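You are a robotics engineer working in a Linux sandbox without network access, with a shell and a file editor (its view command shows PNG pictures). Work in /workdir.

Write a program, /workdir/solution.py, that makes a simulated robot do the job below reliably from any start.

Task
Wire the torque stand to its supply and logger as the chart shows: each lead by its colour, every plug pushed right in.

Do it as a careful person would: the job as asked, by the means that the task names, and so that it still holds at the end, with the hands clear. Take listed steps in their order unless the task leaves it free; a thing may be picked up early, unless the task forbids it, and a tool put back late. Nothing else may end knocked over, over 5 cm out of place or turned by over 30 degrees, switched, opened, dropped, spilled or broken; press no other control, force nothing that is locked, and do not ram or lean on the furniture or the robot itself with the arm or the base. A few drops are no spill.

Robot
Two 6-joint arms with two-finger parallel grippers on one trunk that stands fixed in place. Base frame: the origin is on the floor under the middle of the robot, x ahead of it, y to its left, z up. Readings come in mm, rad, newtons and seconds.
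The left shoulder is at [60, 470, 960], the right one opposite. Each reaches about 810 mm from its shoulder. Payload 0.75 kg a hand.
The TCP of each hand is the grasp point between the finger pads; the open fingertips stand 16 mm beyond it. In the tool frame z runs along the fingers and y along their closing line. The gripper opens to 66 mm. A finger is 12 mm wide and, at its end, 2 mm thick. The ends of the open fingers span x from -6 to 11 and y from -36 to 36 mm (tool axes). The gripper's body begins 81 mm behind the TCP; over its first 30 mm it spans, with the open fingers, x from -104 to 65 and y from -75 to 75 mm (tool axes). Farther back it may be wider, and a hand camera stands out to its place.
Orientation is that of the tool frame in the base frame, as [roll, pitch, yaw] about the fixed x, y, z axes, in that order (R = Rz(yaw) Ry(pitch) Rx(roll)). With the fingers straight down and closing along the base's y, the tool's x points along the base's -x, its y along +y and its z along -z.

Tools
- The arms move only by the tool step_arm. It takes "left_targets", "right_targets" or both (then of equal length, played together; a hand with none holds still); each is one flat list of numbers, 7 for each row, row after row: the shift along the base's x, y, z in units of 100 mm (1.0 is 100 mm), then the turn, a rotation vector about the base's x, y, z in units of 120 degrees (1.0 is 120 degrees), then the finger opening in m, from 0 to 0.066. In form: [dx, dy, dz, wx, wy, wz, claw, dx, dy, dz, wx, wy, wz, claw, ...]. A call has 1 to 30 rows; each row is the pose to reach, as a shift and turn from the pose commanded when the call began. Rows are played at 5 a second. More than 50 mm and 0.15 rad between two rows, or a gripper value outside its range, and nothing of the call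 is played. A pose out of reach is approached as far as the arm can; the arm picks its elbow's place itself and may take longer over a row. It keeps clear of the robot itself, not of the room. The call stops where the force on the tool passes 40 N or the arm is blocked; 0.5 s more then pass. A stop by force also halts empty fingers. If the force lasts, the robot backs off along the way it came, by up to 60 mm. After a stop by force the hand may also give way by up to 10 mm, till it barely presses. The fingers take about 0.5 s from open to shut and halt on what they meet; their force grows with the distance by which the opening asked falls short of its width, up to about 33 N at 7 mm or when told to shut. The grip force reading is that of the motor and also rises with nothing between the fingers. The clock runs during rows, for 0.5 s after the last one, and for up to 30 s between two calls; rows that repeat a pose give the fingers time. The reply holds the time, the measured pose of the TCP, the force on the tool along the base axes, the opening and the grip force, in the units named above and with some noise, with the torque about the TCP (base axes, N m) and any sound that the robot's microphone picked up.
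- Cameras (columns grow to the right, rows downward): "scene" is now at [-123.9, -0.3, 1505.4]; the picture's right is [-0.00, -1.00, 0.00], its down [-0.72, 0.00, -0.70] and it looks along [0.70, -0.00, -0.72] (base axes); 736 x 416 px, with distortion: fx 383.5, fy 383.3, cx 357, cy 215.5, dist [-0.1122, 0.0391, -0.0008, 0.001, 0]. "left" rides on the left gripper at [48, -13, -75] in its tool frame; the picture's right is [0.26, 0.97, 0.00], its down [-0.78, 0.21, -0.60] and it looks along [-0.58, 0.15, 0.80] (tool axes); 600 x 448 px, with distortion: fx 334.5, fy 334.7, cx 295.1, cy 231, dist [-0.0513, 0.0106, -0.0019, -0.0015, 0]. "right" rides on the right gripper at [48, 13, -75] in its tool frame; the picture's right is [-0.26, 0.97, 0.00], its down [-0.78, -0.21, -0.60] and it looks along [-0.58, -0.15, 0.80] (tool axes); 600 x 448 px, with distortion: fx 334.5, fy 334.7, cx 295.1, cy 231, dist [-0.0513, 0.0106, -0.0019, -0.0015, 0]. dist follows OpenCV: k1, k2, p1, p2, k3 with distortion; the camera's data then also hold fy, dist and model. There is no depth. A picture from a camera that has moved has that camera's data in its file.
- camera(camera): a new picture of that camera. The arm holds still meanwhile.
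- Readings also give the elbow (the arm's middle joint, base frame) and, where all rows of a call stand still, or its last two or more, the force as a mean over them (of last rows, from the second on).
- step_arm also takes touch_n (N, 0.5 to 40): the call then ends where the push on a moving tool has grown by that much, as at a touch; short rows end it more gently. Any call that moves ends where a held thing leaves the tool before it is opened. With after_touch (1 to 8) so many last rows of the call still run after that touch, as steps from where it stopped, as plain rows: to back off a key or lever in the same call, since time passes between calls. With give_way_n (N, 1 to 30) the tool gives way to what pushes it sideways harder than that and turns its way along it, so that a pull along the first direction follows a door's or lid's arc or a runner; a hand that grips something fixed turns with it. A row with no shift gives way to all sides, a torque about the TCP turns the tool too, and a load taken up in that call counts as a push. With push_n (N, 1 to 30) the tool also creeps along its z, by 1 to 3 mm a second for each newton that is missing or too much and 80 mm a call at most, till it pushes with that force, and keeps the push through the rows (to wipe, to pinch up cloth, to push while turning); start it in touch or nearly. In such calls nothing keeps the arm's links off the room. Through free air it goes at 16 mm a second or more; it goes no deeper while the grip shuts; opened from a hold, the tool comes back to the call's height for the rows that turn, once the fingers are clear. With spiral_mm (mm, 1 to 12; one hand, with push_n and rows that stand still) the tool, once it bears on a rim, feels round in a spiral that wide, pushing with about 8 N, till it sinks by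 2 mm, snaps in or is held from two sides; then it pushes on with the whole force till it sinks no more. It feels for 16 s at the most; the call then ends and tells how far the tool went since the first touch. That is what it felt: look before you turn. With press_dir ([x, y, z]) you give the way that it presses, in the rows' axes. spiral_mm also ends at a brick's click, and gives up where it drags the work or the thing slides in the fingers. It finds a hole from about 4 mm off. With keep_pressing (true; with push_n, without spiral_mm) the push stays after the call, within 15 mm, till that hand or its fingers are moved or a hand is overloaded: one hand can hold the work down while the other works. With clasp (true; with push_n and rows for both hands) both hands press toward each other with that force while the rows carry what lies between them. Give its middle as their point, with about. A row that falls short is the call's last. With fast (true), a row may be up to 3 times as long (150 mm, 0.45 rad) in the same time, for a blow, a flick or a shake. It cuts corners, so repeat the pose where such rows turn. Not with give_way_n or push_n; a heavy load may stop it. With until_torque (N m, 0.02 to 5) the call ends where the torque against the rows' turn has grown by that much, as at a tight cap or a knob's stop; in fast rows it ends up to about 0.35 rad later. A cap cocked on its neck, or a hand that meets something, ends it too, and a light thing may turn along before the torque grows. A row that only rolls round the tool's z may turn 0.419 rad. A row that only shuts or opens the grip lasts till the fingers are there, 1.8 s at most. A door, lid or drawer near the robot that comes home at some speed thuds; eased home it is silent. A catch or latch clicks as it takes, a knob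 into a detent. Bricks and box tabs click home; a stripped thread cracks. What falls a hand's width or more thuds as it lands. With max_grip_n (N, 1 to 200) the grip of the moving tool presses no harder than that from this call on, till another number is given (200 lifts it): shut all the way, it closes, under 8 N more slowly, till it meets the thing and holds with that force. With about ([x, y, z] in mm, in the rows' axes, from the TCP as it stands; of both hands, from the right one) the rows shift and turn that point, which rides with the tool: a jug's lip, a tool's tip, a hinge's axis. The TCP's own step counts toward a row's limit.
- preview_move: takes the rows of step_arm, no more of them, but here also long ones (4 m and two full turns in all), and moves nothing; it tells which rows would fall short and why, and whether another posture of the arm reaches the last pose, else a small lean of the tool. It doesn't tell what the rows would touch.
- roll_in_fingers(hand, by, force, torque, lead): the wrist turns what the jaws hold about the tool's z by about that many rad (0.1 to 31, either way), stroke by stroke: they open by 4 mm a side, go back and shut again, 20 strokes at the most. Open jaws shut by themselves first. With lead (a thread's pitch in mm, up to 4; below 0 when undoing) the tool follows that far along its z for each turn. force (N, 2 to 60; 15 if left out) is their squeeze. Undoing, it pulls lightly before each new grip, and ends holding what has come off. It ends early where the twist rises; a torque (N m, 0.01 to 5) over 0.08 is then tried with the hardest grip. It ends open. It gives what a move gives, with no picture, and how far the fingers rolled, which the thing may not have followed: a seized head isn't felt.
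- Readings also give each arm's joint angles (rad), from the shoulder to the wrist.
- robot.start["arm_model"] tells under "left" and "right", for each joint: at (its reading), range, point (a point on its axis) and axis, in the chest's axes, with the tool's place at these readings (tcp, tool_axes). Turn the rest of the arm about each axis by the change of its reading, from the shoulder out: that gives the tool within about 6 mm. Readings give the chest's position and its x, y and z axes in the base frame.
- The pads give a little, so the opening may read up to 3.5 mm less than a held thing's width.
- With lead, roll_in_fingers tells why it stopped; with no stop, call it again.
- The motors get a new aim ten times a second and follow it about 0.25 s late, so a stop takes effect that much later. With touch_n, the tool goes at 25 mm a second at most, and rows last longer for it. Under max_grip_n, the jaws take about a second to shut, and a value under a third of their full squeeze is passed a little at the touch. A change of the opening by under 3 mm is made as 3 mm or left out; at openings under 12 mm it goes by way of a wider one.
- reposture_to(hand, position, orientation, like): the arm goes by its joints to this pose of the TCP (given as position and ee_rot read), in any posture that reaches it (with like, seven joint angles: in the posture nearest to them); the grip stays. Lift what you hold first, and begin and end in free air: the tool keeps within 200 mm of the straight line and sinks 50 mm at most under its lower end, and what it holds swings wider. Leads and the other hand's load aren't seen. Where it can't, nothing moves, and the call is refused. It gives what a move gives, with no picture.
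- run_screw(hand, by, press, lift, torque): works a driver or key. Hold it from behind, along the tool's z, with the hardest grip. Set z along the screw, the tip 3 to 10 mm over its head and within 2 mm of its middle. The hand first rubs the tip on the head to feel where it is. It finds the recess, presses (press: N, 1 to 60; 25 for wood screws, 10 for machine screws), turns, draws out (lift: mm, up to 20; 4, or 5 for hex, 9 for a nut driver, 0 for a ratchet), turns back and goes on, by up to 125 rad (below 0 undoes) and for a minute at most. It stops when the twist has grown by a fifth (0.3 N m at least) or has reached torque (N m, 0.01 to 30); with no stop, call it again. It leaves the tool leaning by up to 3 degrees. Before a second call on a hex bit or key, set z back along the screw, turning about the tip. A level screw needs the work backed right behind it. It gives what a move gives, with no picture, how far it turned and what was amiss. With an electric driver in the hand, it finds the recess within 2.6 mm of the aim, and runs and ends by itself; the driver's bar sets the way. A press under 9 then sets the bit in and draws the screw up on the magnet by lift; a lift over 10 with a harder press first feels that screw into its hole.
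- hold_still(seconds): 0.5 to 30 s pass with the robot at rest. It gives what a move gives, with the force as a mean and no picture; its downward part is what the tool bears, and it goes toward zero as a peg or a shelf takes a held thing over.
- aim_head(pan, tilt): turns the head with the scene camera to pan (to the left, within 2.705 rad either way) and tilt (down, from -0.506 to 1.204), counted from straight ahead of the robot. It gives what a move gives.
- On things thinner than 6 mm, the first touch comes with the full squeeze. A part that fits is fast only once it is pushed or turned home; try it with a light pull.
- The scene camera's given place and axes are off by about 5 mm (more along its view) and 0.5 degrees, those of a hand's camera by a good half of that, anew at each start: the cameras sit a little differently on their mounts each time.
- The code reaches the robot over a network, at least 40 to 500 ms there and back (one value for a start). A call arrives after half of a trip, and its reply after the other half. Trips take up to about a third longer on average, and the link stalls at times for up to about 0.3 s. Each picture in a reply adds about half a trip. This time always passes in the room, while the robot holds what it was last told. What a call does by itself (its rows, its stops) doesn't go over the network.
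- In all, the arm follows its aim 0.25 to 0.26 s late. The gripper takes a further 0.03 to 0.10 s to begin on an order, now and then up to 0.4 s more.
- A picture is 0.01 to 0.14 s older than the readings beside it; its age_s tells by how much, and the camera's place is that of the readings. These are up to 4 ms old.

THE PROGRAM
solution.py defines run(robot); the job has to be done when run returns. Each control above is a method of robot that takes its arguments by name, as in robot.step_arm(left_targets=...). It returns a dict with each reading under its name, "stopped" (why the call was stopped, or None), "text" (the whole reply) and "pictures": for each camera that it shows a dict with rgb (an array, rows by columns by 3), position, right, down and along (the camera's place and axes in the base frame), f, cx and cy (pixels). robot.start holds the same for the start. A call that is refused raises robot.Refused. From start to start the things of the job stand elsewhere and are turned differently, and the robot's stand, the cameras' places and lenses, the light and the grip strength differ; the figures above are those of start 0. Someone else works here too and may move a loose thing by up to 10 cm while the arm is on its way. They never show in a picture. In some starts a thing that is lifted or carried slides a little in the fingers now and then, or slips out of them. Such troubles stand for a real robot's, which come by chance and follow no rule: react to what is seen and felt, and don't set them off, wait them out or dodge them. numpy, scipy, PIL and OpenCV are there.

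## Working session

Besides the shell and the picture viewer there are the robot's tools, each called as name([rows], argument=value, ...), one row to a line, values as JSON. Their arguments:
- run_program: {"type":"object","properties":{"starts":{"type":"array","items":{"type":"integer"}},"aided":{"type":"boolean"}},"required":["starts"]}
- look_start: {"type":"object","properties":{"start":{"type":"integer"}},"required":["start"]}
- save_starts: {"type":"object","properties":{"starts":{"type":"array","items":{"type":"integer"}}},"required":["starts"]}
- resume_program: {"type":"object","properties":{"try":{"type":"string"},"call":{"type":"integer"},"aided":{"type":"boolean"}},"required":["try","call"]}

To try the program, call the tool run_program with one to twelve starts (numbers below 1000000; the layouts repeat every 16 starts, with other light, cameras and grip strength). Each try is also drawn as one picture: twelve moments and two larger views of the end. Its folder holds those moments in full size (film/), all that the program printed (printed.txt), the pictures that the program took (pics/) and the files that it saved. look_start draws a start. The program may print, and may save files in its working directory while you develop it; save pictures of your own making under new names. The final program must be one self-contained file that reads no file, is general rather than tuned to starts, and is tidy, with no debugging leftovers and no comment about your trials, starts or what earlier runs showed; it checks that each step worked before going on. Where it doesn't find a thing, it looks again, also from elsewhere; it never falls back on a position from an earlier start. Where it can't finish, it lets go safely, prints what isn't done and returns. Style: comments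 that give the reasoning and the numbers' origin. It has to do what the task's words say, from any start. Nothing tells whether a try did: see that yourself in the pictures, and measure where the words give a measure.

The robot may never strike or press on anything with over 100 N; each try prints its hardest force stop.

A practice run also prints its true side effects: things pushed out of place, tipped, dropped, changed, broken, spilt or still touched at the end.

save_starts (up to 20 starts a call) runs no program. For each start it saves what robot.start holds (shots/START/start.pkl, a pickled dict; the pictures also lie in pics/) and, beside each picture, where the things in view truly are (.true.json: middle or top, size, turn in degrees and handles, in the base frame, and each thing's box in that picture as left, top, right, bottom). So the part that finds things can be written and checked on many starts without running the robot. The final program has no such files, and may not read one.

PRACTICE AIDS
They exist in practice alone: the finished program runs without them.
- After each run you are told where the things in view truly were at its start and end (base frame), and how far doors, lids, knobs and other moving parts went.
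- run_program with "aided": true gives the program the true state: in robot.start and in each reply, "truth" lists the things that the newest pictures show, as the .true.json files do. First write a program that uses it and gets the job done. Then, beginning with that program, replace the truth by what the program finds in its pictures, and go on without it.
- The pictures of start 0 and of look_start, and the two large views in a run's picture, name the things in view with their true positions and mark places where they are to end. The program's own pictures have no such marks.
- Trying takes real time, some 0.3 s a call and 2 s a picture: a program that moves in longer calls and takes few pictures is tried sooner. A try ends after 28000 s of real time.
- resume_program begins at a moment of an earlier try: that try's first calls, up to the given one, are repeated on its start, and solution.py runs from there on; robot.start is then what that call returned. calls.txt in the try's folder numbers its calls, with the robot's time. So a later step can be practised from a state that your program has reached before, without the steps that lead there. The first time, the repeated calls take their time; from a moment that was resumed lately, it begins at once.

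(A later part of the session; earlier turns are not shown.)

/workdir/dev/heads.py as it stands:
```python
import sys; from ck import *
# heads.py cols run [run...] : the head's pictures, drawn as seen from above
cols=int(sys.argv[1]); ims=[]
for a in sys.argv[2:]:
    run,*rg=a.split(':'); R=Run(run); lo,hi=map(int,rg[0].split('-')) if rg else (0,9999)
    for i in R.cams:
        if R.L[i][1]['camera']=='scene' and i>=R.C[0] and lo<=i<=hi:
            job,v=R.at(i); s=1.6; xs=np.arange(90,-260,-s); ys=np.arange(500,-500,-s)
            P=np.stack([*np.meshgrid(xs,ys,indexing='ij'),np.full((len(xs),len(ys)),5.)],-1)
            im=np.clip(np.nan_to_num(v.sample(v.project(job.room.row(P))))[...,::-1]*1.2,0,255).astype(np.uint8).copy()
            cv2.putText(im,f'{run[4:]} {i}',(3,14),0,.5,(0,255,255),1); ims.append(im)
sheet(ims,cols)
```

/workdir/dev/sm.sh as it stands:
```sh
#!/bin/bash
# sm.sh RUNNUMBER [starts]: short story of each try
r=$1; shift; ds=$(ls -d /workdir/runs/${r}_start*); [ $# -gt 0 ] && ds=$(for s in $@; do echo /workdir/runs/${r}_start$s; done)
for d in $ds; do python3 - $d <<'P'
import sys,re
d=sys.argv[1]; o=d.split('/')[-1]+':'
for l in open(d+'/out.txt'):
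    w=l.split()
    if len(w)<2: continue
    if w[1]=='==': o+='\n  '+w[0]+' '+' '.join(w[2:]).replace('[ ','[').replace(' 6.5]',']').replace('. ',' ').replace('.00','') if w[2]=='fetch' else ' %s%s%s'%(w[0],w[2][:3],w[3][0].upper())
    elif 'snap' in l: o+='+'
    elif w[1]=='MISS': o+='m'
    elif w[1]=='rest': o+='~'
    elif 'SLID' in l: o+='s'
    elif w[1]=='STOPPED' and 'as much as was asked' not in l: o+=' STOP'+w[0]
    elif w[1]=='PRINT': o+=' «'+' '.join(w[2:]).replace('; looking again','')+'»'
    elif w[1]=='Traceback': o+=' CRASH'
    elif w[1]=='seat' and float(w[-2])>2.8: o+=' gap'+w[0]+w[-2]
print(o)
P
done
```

```bash
cd /workdir; dev/sm.sh 024
```

```text
024_start10: [61]blaL+ [102]blaR+ [142]yelR+ [182]yelR+ [222]whiR+ [265]whiR+ [305]redL+ [345]bluL+ [386]bluL+ [430]redL+ «all five leads are wired»
024_start2: [65]redL+ [105]redL+ [146]whiR~ [166]whiR+ [207]whiL+ [246]bluL STOP[257] «the left arm was stopped: stopped in row 5 (left hand): the held thing left the tool; the commanded pose is now the measured one» [264]yelR «another lead lies on the yellow plug» [272]blaL~ [294]blaRs «the black plug is not between the fingers» [315]bluL+ [359]bluL+ [401]blaR «another lead lies on the black plug» [407]blaLs~ [427]blaLs gap[471]4.26+ [492]yelR «another lead lies on the yellow plug» [501]yelR «another lead lies on the yellow plug» [507]blaRs~ [528]blaR+ [570]yelR STOP[579] «the right arm was stopped: stopped in row 5 (right hand): the held thing left the tool; the commanded pose is now the measured one» [586]yelR+ [627]yelR+ «all five leads are wired»
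024_start3: [64]whiR+ [108]whiR+ [148]blaL+ [192]blaR+ [233]redL+ [274]bluL+ [316]bluL+ [355]redL+ [396]yelR STOP[410] «the right arm was stopped: stopped in row 5 (right hand): the held thing left the tool; the commanded pose is now the measured one» [417]yelR «no yellow plug where one was seen»
  [423] fetch yellow right [-67 -178 2.] 97.19 [-140.52 -220.66 2 ] [438]yelR STOP[449] «the fingers missed the yellow plug or caught a cord with it» [456]yelRssmmmmmmmmmm «the yellow plug doesn't go into STAND SPEED; laying it down again»~ STOP[573] «the right arm was stopped: stopped in row 5 (right hand): the force on the tool passed its limit at 48 N (the readings are from after the stop); the commanded pose is now the measured one» [582]yelR+ [628]yelRmmmmmmmmmm «the yellow plug doesn't go into STAND SPEED; laying it down again»~ [740]yelRs~ [760]yelRs~ [780]yelRs~ [800]yelRs «the yellow plug doesn't go right into STAND SPEED» «the yellow plug doesn't go right into STAND SPEED» «the yellow plug doesn't go right into STAND SPEED»
024_start7: [65]bluL+ [105]bluL+ [145]blaL gap[187]4.06+ [202]blaLs~ [222]blaLs «a cord came up with the black plug» [242]whiR+ [283]redL STOP[294] «the left arm was stopped: stopped in row 6 (left hand): the held thing left the tool; the commanded pose is now the measured one» [301]whiR+ [341]yelR+ [381]yelR+ [423]redL+ [464]redL+ [504]blaL «no black plug where one was seen» [510]blaL «the black plug has moved» [518]blaL «no black plug where one was seen» [524]blaL «no black plug where one was seen» [530]blaL «a cord came up with the black plug» [550]blaL~ STOP[563] «the left arm was stopped: stopped in row 26 (left hand): the arm was blocked; the commanded pose is now the measured one» [571]blaR STOP[582] «the right arm was stopped: stopped in row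 4 (right hand): the held thing left the tool; the commanded pose is now the measured one»
024_start9: [66]whiR+ STOP[104] [112]whiR+ [151]redL+ [195]blaL+ [236]yelR+ [279]yelR+ [321]blaL~ [341]blaRs+ [381]redL+ [423]bluL+
  [464] fetch blue left [-117 220 2.] 276.44 [-116.58 135 2 ]
  [480] fetch blue left [-63 170 2.] 86.57 [-136.4 127.14 2 ] «the left hand can't get at the blue cord»
  [486] fetch blue left [-93 190 2.] 102.45 [-135.86 263.4 2 ]
  [500] fetch blue left [-51 208 2.] 96.05 [-124.4 165.14 2 ]
  [514] fetch blue left [-65 204 2.] 105.08 [-138.4 161.14 2 ] «the left hand can't get at the blue cord» [520]bluL «the left hand can't get at the blue plug»
  [526] fetch blue left [-77 214 2.] 125.48 [-150.4 171.14 2 ] [541]bluL+ «all five leads are wired»
```

```bash
cd /workdir; cat dev/show.sh dev/v.py dev/ck.py; dev/show.sh 024_start7 145 242 'step|marks|^\S+   '
```

```text
#!/bin/bash
# show.sh RUN from to [grep -v pattern]
awk -v a=$2 -v b=$3 '{n=substr($1,2)+0; if(n>=a&&n<=b) print}' /workdir/runs/$1/out.txt | grep -v '^\[[0-9]*\]   ' | grep -v "${4:-landing}" | cut -c1-130
import sys,pickle,glob,cv2,numpy as np
# v.py run zoom cols x,y,w,h call call ... : the last picture at or before each call
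run='/workdir/runs/'+sys.argv[1]; z=float(sys.argv[2]); cols=int(sys.argv[3]); x,y,w,h=map(int,sys.argv[4].split(','))
def index(run):
    L=pickle.load(open(run+'/log.pkl','rb')); n=int(open(run+'/calls.txt').read().split('\n')[-2].split()[0]); base=n-(len(L)-1)
    files=[f for f in sorted(glob.glob(run+'/pics/*.png'),key=lambda f:int(f.split('/')[-1].split('_')[0])) if not f.split('/')[-1].startswith('000_')]
    cams=[i+base for i,e in enumerate(L) if i and e[2].get('pictures')]; return dict(zip(cams,files[-len(cams):]))
I=index(run); ims=[]
for a in sys.argv[5:]:
    if a.startswith('0') and '_' in a: I=index('/workdir/runs/'+a); continue
    ks=[k for k in I if int(a.split('-')[0])<=k<=int(a.split('-')[1])] if '-' in a else [max(k for k in I if k<=int(a))]
    for k in ks:
        im=cv2.imread(I[k]); im=im if 'scene' in I[k] else im[::-1,::-1]
        im=cv2.resize(im[y:y+h,x:x+w] if 'scene' not in I[k] else cv2.resize(im[120:340,130:620],(w,w*220//490)),None,fx=z,fy=z,interpolation=cv2.INTER_CUBIC if z>1 else cv2.INTER_AREA)
        o=np.zeros((round(h*z),round(w*z),3),np.uint8); im=im[:o.shape[0],:o.shape[1]]; o[:im.shape[0],:im.shape[1]]=im
        cv2.putText(o,str(k),(3,12),0,.45,(0,255,255),1); ims.append(o)
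ims+=[ims[0]*0]*(-len(ims)%cols); cv2.imwrite('/workdir/tmp/a.png',np.vstack([np.hstack(ims[i:i+cols]) for i in range(0,len(ims),cols)]))
from off import *
import io,zlib,types
def restore(run,n,L):
    C=pickle.load(open(run+'/cks.pkl','rb')); k=max(k for k in C if k<=n); rob=Fake(L[0][2])
    class U(pickle.Unpickler):
        def persistent_load(s,key): return rob if key=='robot' else None if key=='none' else getattr(prog,key)
    return U(io.BytesIO(zlib.decompress(C[k]))).load(),rob,k
class Run:
    "a run with the job state of its checkpoints"
    def __init__(s,run):
        s.run=run=run if run.startswith('runs') else 'runs/'+run; s.L=load(run); s.C=sorted(pickle.load(open(run+'/cks.pkl','rb')))
        s.cams=[i for i,e in enumerate(s.L) if e[0]=='camera']
    def at(s,i):
        "job, view of the last picture at or before call i"
        L=s.L; i=max(k for k in s.cams if k<=i); job,rob,k=restore(s.run,max(i,s.C[0]),L); h=L[i][1]['camera']
        if h=='scene': v=View(pic(L[i])); v.pose=v.pose@job.head_error; return job,v
        a=job.arms[h=='right']; j=max(k for k in range(i) if 'left_position' in L[k][2]); a.take_in(L[j][2]); rob.e=L[i]
        return job,a.look()
def gam(v,g=0.55):
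    w=types.SimpleNamespace(**v.__dict__); w.rgb=255*(v.rgb/255)**g; return w
[145] == black left SUPPLY MON [-163.   128.     6.5] 102.00
[148] hover [-5.65  6.17  0.  ] 3.08 (0.3, 0.0, 0.0, False)
[150] hover [ 0.11 -0.1   0.  ] -0.24 (0.38, 0.15, 0.0, False)
[150] landing [0.06 0.06 0.04 0.03 0.02 0.01 0.08 0.02 0.17 0.06 0.18]
[152] near [-0.08 -0.42 -0.28] 0.53 z 6.24 offset 18
[156] down [ 0.76 -1.63  3.82] [-5.52  7.31  9.65]
[157] shut 11.90
[159] load [0.48 0.3  0.52] [0.03 0.05 0.17] 0.45  11.90
[161] load [-0.07 -0.1  -0.14] [-0.39  0.16  0.17] 0.41  11.90
[163] load [ 0.02 -0.05 -0.06] [-0.2   0.26 -0.27] 0.47  11.90
[163] marks [ 0.33 -0.29] [ 0.37 -0.32] [ 0.4  -0.32] [ 0.42 -0.28] [ 0.38 -0.26]
[164] step -13 [-12.65  -5.77  -0.27] [-3.3   2.69  0.73]
[165] step -8.50 [-7.91 -6.19 -0.67] [-3.08  2.75  1.34]
[166] step -4 [-4.   -6.26 -0.99] [-3.31  2.57  1.43]
[167] step 1.20 [-0.47 -4.24 -0.57] [-3.69  2.32  1.79]
[168] press 7 [ 0.64 -3.53 -0.37] [-7.8   2.49  1.07] 11.90
[169] press 7 [ 0.7  -3.56 -0.38] [-10.4    3.54   1.4 ] 11.90
[169] RANGE 0.50
[172] step -13 [-12.42  -0.39   1.14] [ 3.35 -3.73 -2.91]
[173] step -8.50 [-7.82  0.34  0.09] [-3.15  2.13  1.41]
[174] step -4 [-4.6   0.11  0.47] [-3.81  3.1   1.51]
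[175] step 1.20 [ 0.85 -0.05  0.48] [-3.43  2.61  1.22]
[176] press 7 [1.02 0.48 0.13] [-7.67  0.93  0.29] 11.90
[177] press 11 [4.01 0.36 0.79] [-6.45 -1.07 -0.32] 11.90
[178] press 14 [7.97 0.5  1.97] [-9.47  1.6  -0.14] 11.90
[179] press 17 [9.64 0.2  1.55] [-15.7    1.29  -0.4 ] 11.90
[180] press 20 [ 9.81 -0.01  1.37] [-21.64   1.8    1.38] 11.90
[181] press 23 [11.03  0.29  1.5 ] [-23.65   0.99   0.74] 11.90
[182] press 26 [14.22  0.29  1.87] [-23.61   0.54   1.01] 11.90
[183] press 29 [17.95  0.02  2.48] [-24.06   0.9   -1.83] 11.90
[187] seat SUPPLY MON 4.06 0.74
[190] behind 6.50
[191] press 11 [10.44  0.72 -0.31] [-11.89  -0.11   0.88] 6.50
[192] press 14 [11.12  1.13 -0.08] [-13.3    0.24   0.25] 6.50
[193] TEXT heard: snap
[193] press 17 [12.35  1.    0.42] [-17.67   2.19  -0.25] 6.50
[194] press 20 [13.55  1.29 -0.4 ] [-23.8   -0.14   2.27] 6.50
[198] seat SUPPLY MON 1.34 0.76
[202] == black left LOGGER CH 1 [-131.   124.     6.5] 144.00
[204] hover [-0.69  3.25  0.  ] -1.16 (0.38, 0.0, 0.0, True)
[204] landing [0.   0.   0.   0.06 0.   0.12 0.   0.14 0.01 0.07 0.02]
[206] near [ 0.1  -0.17  0.16] 0.47 z 6.63 offset 0
[209] down [-0.16 -0.32  0.8 ] [-1.86  2.87  2.52]
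[210] shut 11.90
[212] slid? 0.24 0.41 [-2.58 -1.02 -2.9 ] [-0.11  1.83 -0.57]
[212] load [-2.58 -1.02 -2.9 ] [-0.11  1.83 -0.57] 0.41 SLID 11.90
[212] rest at [-131.5    36.26    6.5 ] 119.98 0.00
[222] == black left LOGGER CH 1 [-101.   120.     6.5] 156.00
[225] hover [-1.68  3.84  0.  ] -7.01 (0.38, 0.0, 0.0, False)
[225] landing [0. 0. 0. 0. 0. 0. 0. 0. 0. 0. 0.]
[227] near [ 0.31  0.41 -0.17] 0.54 z 6.35 offset 0
[230] down [ 0.09 -0.93  0.39] [ 0.58 -0.91  1.84]
[231] shut 11.90
[233] slid? 0.28 0.43 [ 0.88  0.45 -0.78] [-0.27  8.05 -0.02]
[233] load [ 0.88  0.45 -0.78] [-0.27  8.05 -0.02] 0.43 SLID 11.90
[237] PRINT a cord came up with the black plug; looking again
[242] == white right LOGGER CH 3 [-117.  -246.     6.5] 96.00
```

```bash
cd /workdir; PYTHONPATH=$PYTHONPATH:dev python3 dev/heads.py 3 024_start7
```

```text
(no output)
```

View /workdir/tmp/a.png

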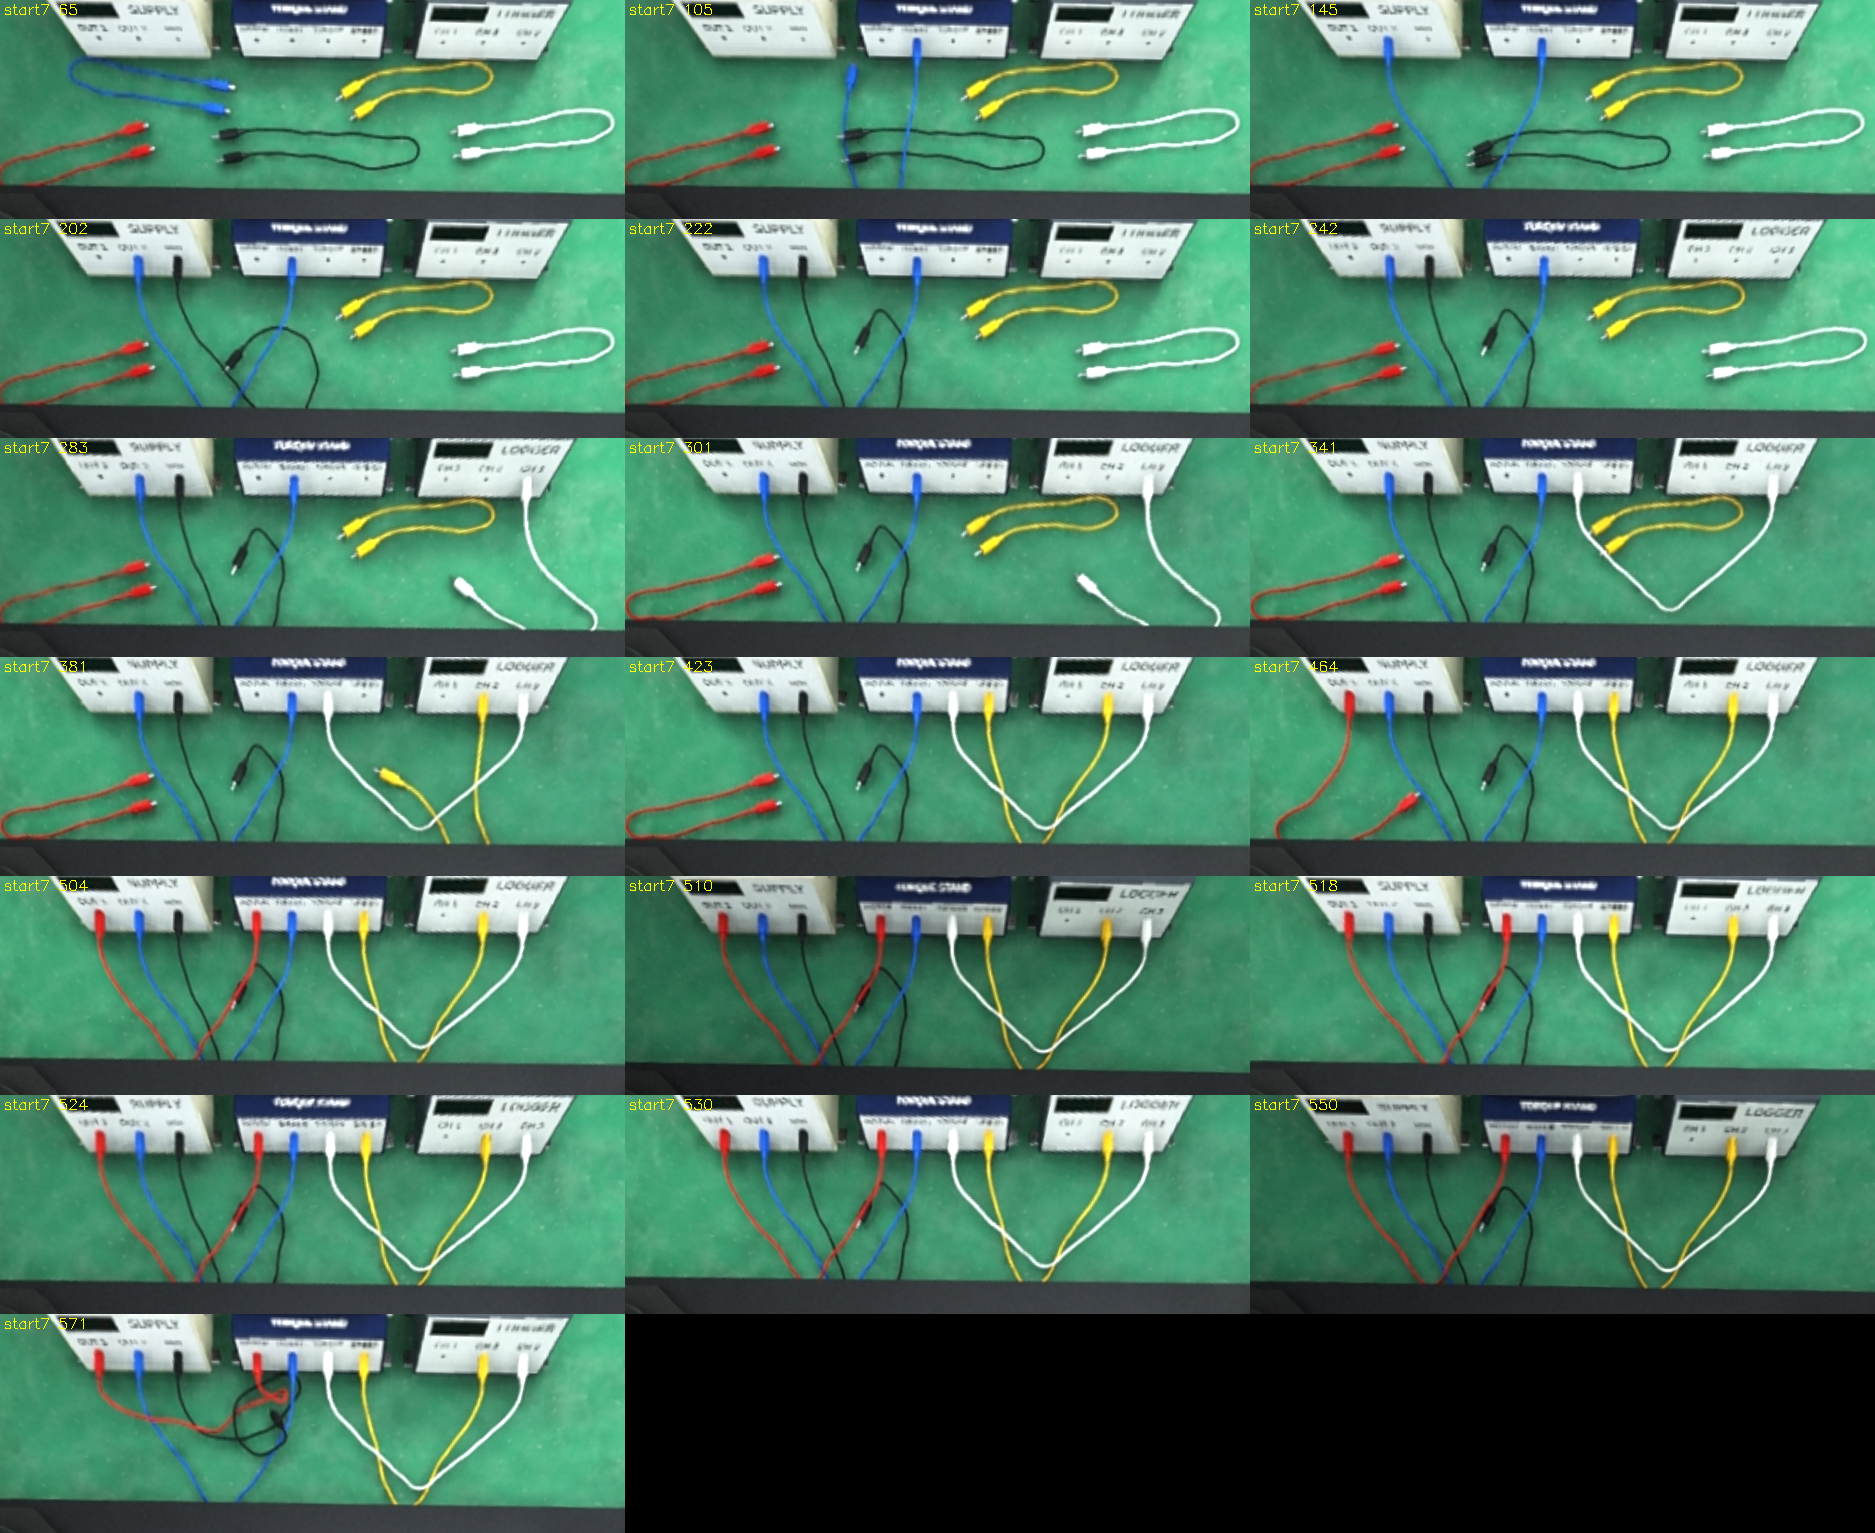

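```bash
cd /workdir; python3 dev/v.py 024_start7 0.62 5 0,0,600,448 203-237 505-582; dev/show.sh 024_start7 500 582 'step|marks|^\S+   '
```

```text
[500] seat STAND MOTOR 0.57 0.99
[504] == black left LOGGER CH 1 [-209.   228.     6.5] -72.00
[506] PRINT no black plug where one was seen; looking again
[510] == black left LOGGER CH 1 [-215.   198.     6.5] -84.00
[512] hover [10.68 -6.41  0.  ] -13.13 (0.15, -0.3, 0.0, False)
[512] landing [0.32 0.33 0.3  0.3  0.22 0.31 0.22 0.33 0.31 0.35 0.45]
[514] near [0. 0. 0.] 0.00 z 6.50 offset -12
[514] PRINT the black plug has moved; looking again
[518] == black left LOGGER CH 1 [-215.   238.     6.5] -72.00
[520] PRINT no black plug where one was seen; looking again
[524] == black left LOGGER CH 1 [-215.   222.     6.5] -72.00
[526] PRINT no black plug where one was seen; looking again
[530] == black left LOGGER CH 1 [-105.   114.     6.5] 138.00
[533] hover [-4.28 -2.02  0.  ] 9.77 (0.38, -0.15, 0.0, False)
[533] landing [0.1  0.11 0.11 0.14 0.1  0.18 0.1  0.21 0.09 0.22 0.05]
[535] near [-1.77 -1.33  0.71] 0.46 z 7.25 offset 0
[538] down [-0.09 -0.44  0.53] [ 0.98 -1.    1.92]
[539] shut 11.90
[541] slid? 0.23 0.33 [ 3.82  1.13 -2.52] [0.03 8.18 0.64]
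[541] load [0.2  0.45 0.3 ] [ 0.33  0.03 -0.28] 0.23  11.90
[545] PRINT a cord came up with the black plug; looking again
[550] == black left LOGGER CH 1 [-101.79  114.34    6.5 ] 148.99
[553] hover [-0.61  1.65  0.  ] 0.80 (0.38, 0.0, 0.0, False)
[553] landing [0.2  0.2  0.19 0.2  0.2  0.21 0.21 0.2  0.22 0.2  0.21]
[555] near [-0.   -0.03 -0.01] 0.53 z 6.50 offset 0
[558] down [ 0.01 -0.13 -0.21] [-4.07  3.99  1.37]
[559] shut 11.90
[561] load [-0.57 -0.73 -0.72] [ 0.11  0.21 -2.13] 0.39  11.90
[561] rest at [-125.    38.     6.5] 89.98 0.00
[563] STOPPED stopped in row 26 (left hand): the arm was blocked; the commanded pose is now the measured one
[563] PRINT the left arm was stopped: stopped in row 26 (left hand): the arm was blocked; the commanded pose is now the measured o
[571] == black right LOGGER CH 1 [-79.   56.    6.5] 24.00
[573] hover [ 0.07 -1.54  0.  ] 4.27 (0.38, 0.15, 0.0, False)
[573] landing [0.08 0.03 0.19 0.   0.23 0.04 0.17 0.12 0.11 0.25 0.12]
[575] near [-1.48  1.42 -0.61] 0.20 z 5.89 offset 0
[578] down [1.73 2.17 4.09] [0.4  1.32 2.14]
[579] shut 12.20
[581] slid? 0.22 0.28 [ 2.83 -0.68 -4.82] [-0.21 19.74 -0.08]
[581] load [-0.17 -1.29  0.09] [-0.11  0.04  0.41] 0.22  11.90
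[582] STOPPED stopped in row 4 (right hand): the held thing left the tool; the commanded pose is now the measured one
[582] PRINT the right arm was stopped: stopped in row 4 (right hand): the held thing left the tool; the commanded pose is now the 
[582] real 1237.77 cpu 48.51
```

View /workdir/tmp/a.png

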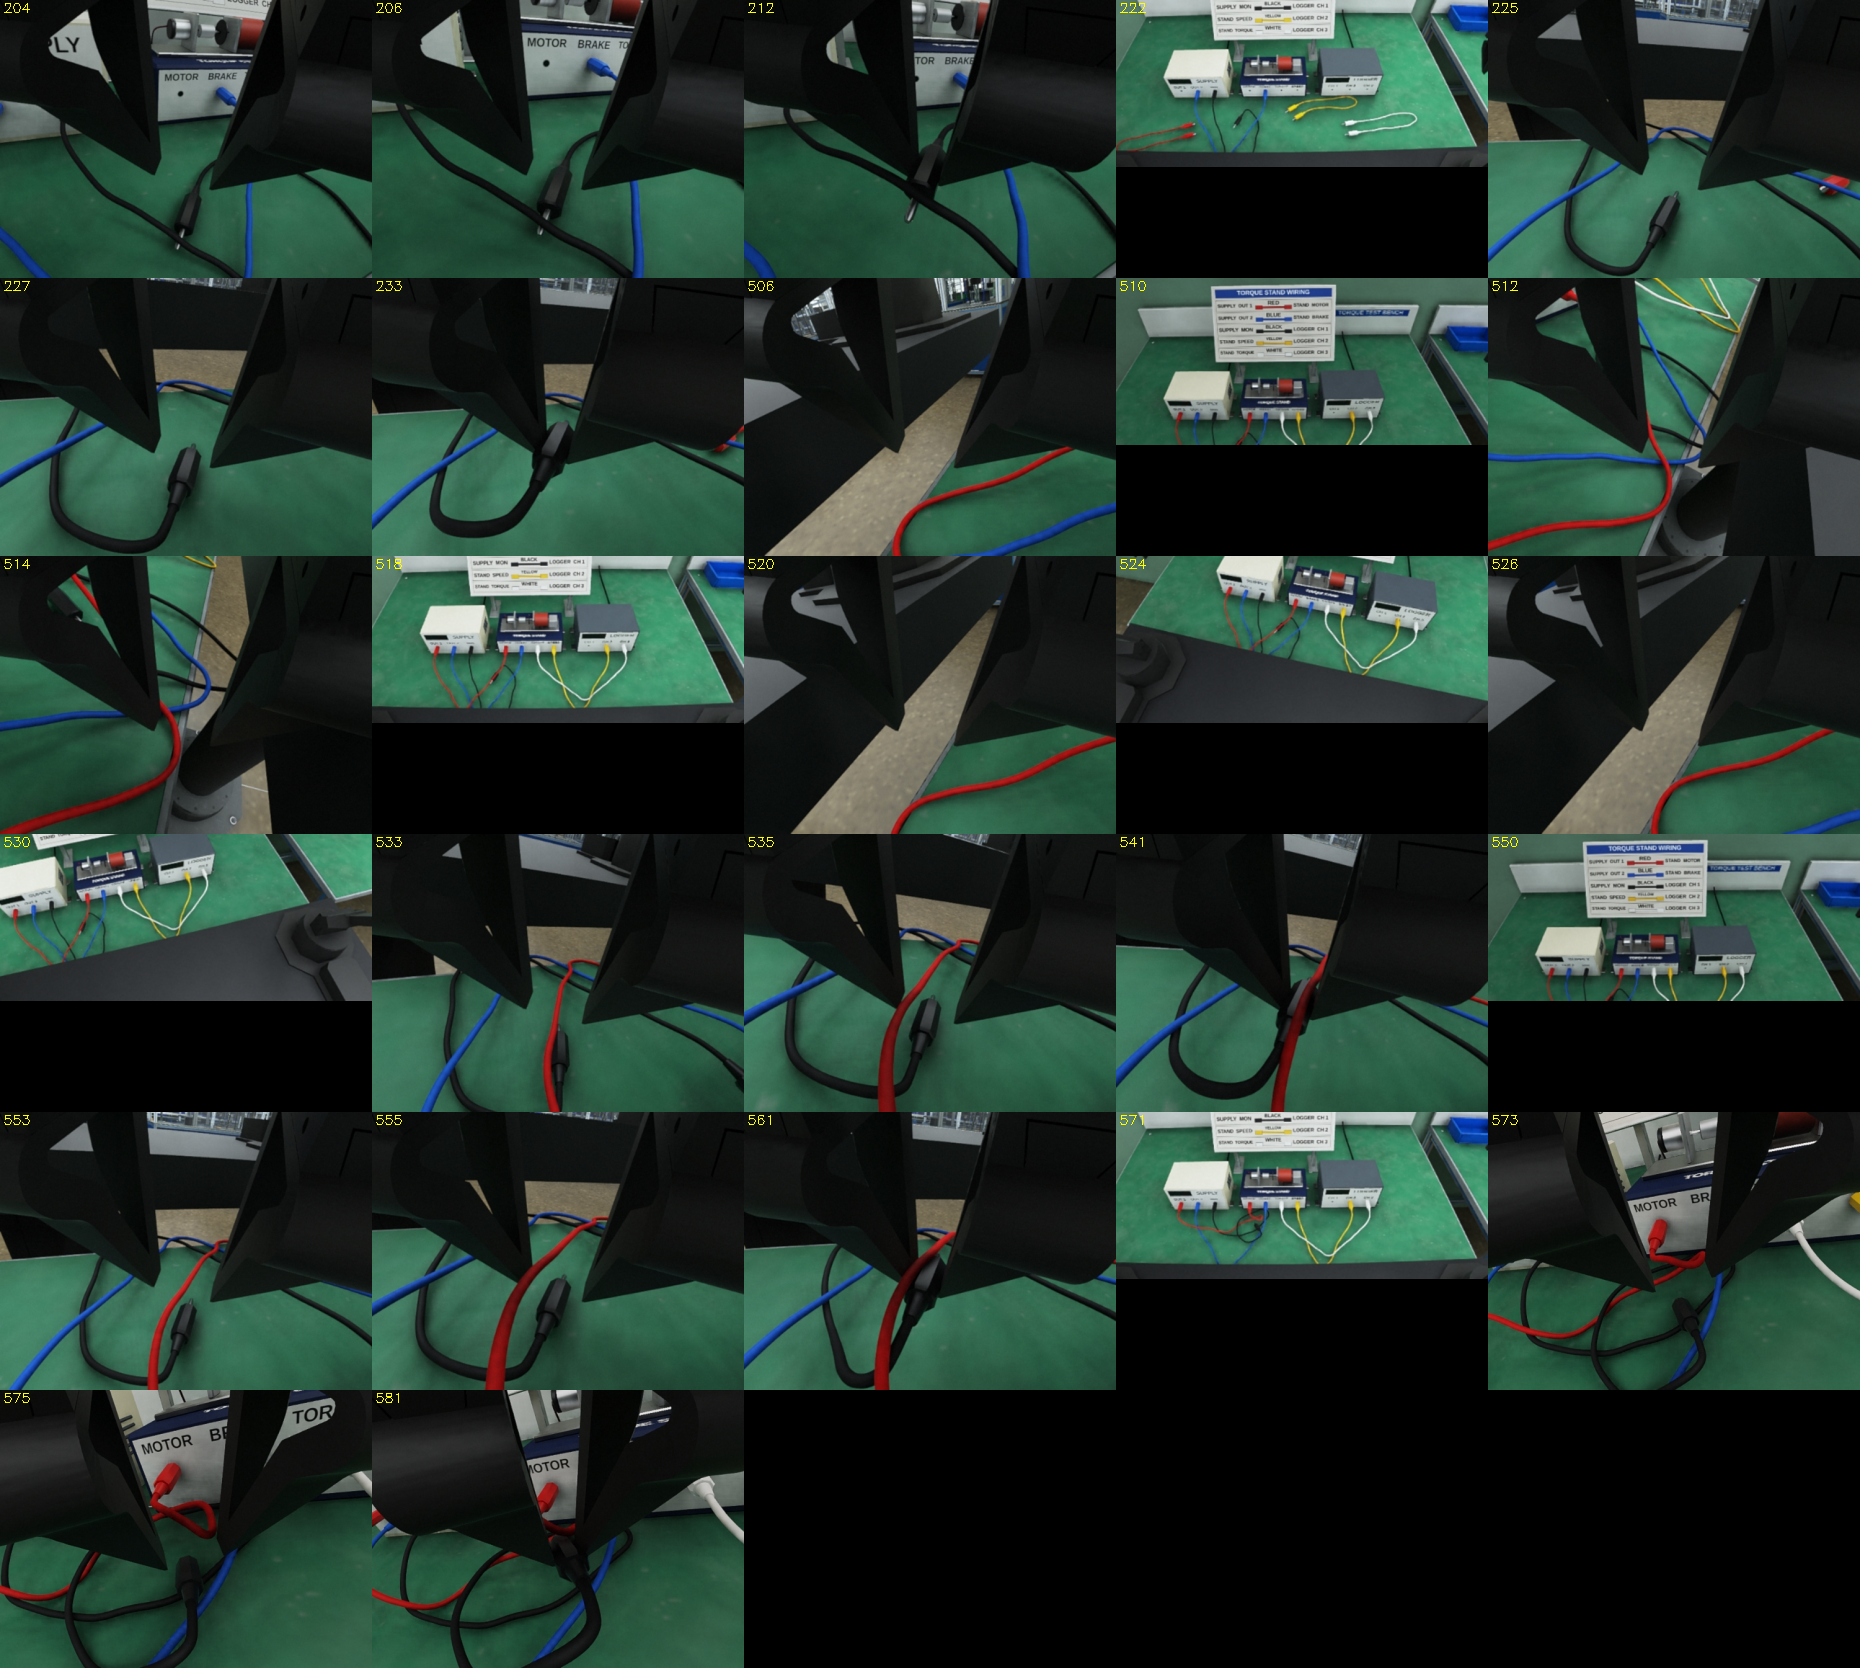

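```bash
cd /workdir; PYTHONPATH=$PYTHONPATH:dev python3 dev/heads.py 3 024_start9:0-545 024_start3:0-460
```

```text
(no output)
```

View /workdir/tmp/a.png

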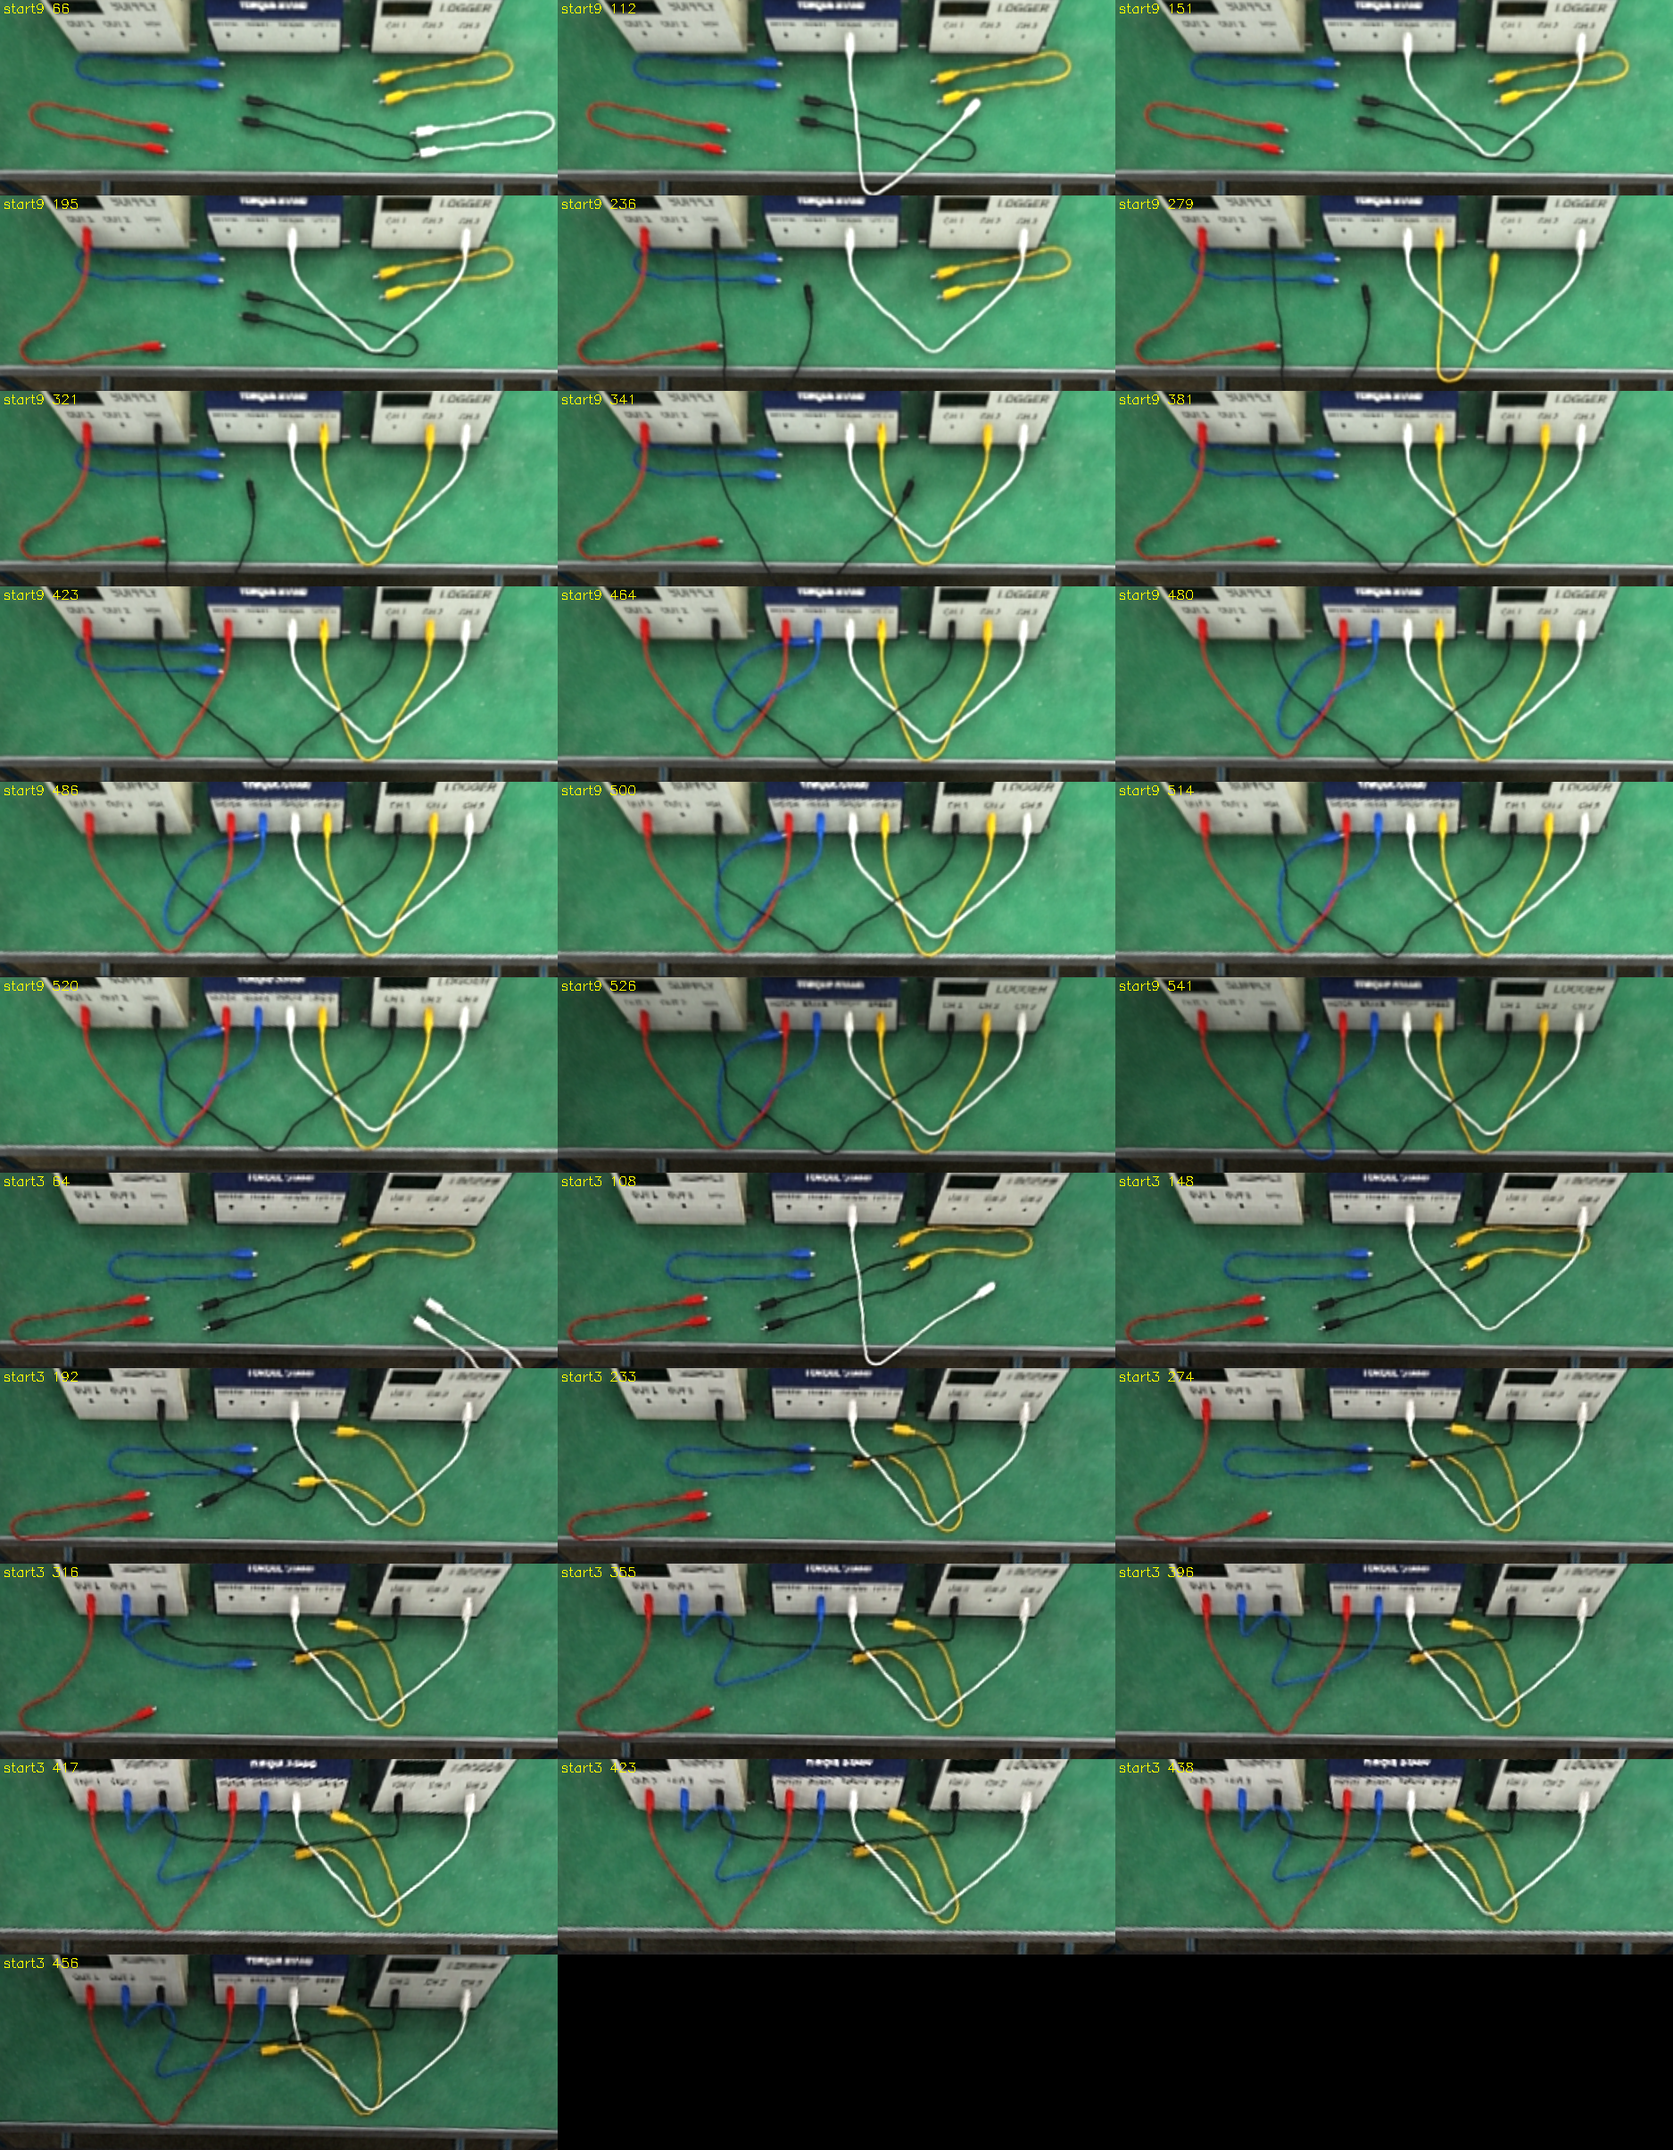

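```bash
cd /workdir; ls shots; ls shots/0 shots/0/pics; cat dev/off.py; ls dev; sed -n 1,114p src/40_boxes.py | grep -n "def " 
```

```text
0
1
10
11
12
13
14
15
2
3
4
5
6
7
8
9
shots/0:
pics
start.pkl

shots/0/pics:
000_left.json
000_left.png
000_left.true.json
000_right.json
000_right.png
000_right.true.json
000_scene.json
000_scene.png
000_scene.true.json
import sys,os; sys.path.insert(0,'/workdir/dev')
from replay import *
import prog; from prog import *
np.set_printoptions(precision=2,suppress=True,linewidth=220)
class Fake:
    def __init__(s,st): s.start=st
    def camera(s,camera): return {'pictures':{camera:pic(s.e)}}
def session(run,ncal=11,fresh=False):
    "calibrates offline; returns arms, cal, L and a function giving the view of call i"
    L=load(run); rob=Fake(L[0][2]); A={h:Arm(rob,h) for h in ('left','right')}
    def view(i):
        h=L[i][1]['camera']
        if h=='scene': return View(pic(L[i]))
        j=max(k for k in range(i) if 'left_position' in L[k][2]); A[h].take_in(L[j][2]); rob.e=L[i]; return A[h].look()
    cams=[i for i,e in enumerate(L) if e[0]=='camera']; f=run+'/cal.pkl'
    if os.path.exists(f) and not fresh:
        boxes,values=pickle.load(open(f,'rb')); cal=Calibration(list(A.values()),Pose(*boxes)); cal.values=values
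        arms,cal.room.boxes=cal.unpack(values)
        for a,(z,m) in arms.items(): a.zero,a.mount=z,m
    else:
        cal=Calibration(list(A.values()),find_row(view(cams[0])))
        for h in A:
            g=0
            for i in cams:
                if L[i][1]['camera']==h and g<ncal and 'target' not in L[i][2]: g+=bool(cal.add(view(i),45 if g<2 else 20))
        pickle.dump(((cal.first_row.p,cal.first_row.R),cal.values),open(f,'wb'))
    return A,cal,L,view
def true_pose(t): return flat_pose(*t['centre'],np.radians(t['yaw']+(-90 if t['name'][:3] in ('red','blu') else 90)))
def crop(v,c,r,z,polys=(),dots=(),gain=1.):
    x,y=int(c[0])-r,int(c[1])-r; M=np.array([[z,0,-z*x+(z-1)/2],[0,z,-z*y+(z-1)/2]],float)
    im=cv2.warpAffine(np.clip(v.rgb[...,::-1]*gain,0,255).astype(np.uint8),M,(int(2*r*z),int(2*r*z)),flags=cv2.INTER_CUBIC)
    for p in polys: cv2.polylines(im,[np.int32((cv2.convexHull(np.float32(p))[:,0]@M[:,:2].T+M[:,2])*16)],True,(255,0,255),1,16,4)
    for p in dots: cv2.circle(im,tuple(np.int32((M[:,:2]@p+M[:,2])*16)),16,(0,255,255),-1,16,4)
    return im[::-1,::-1].copy() if hasattr(v,'arm') else im
def sheet(ims,cols,f='/workdir/tmp/a.png'):
    ims=list(ims); ims+=[ims[0]*0]*(-len(ims)%cols); cv2.imwrite(f,np.vstack([np.hstack(ims[i:i+cols]) for i in range(0,len(ims),cols)]))
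b1.py
b2.py
b3.py
b4.py
base.py
build.py
cam.py
ck.py
e1.py
e2.py
e3.py
e4.py
e5.py
e6.py
e7.py
e8.py
ed.py
ev.py
f1.py
g1.py
g2.py
heads.py
id1.py
id2.py
id3.py
id4.py
id5.py
id6.py
id7.py
k1.py
k2.py
kin.py
lg.py
mont.py
off.py
plot.py
prog.py
replay.py
sc.py
show.sh
sil.py
sm.sh
st.py
t1.py
t10.py
t11.py
t12.py
t13.py
t14.py
t15.py
t16.py
t17.py
t18.py
t19.py
t2.py
t20.py
t21.py
t22.py
t23.py
t24.py
t25.py
t26.py
t27.py
t28.py
t29.py
t3.py
t30.py
t4.py
t5.py
t6.py
t7.py
t8.py
t9.py
v.py
wrap.py
x1.py
x2.py
x3.py
x4.py
xc.py
5:def panel_points(right_up):
10:def box_pattern(box):
14:    def patch(value, xs, ys, zs):
27:def grid(xs, ys):
31:def find_row(view):
36:    def match(pattern, places, yaw):
54:def dark_marks(view):
81:def match_panel(view, marks, box, pose, reach):
```

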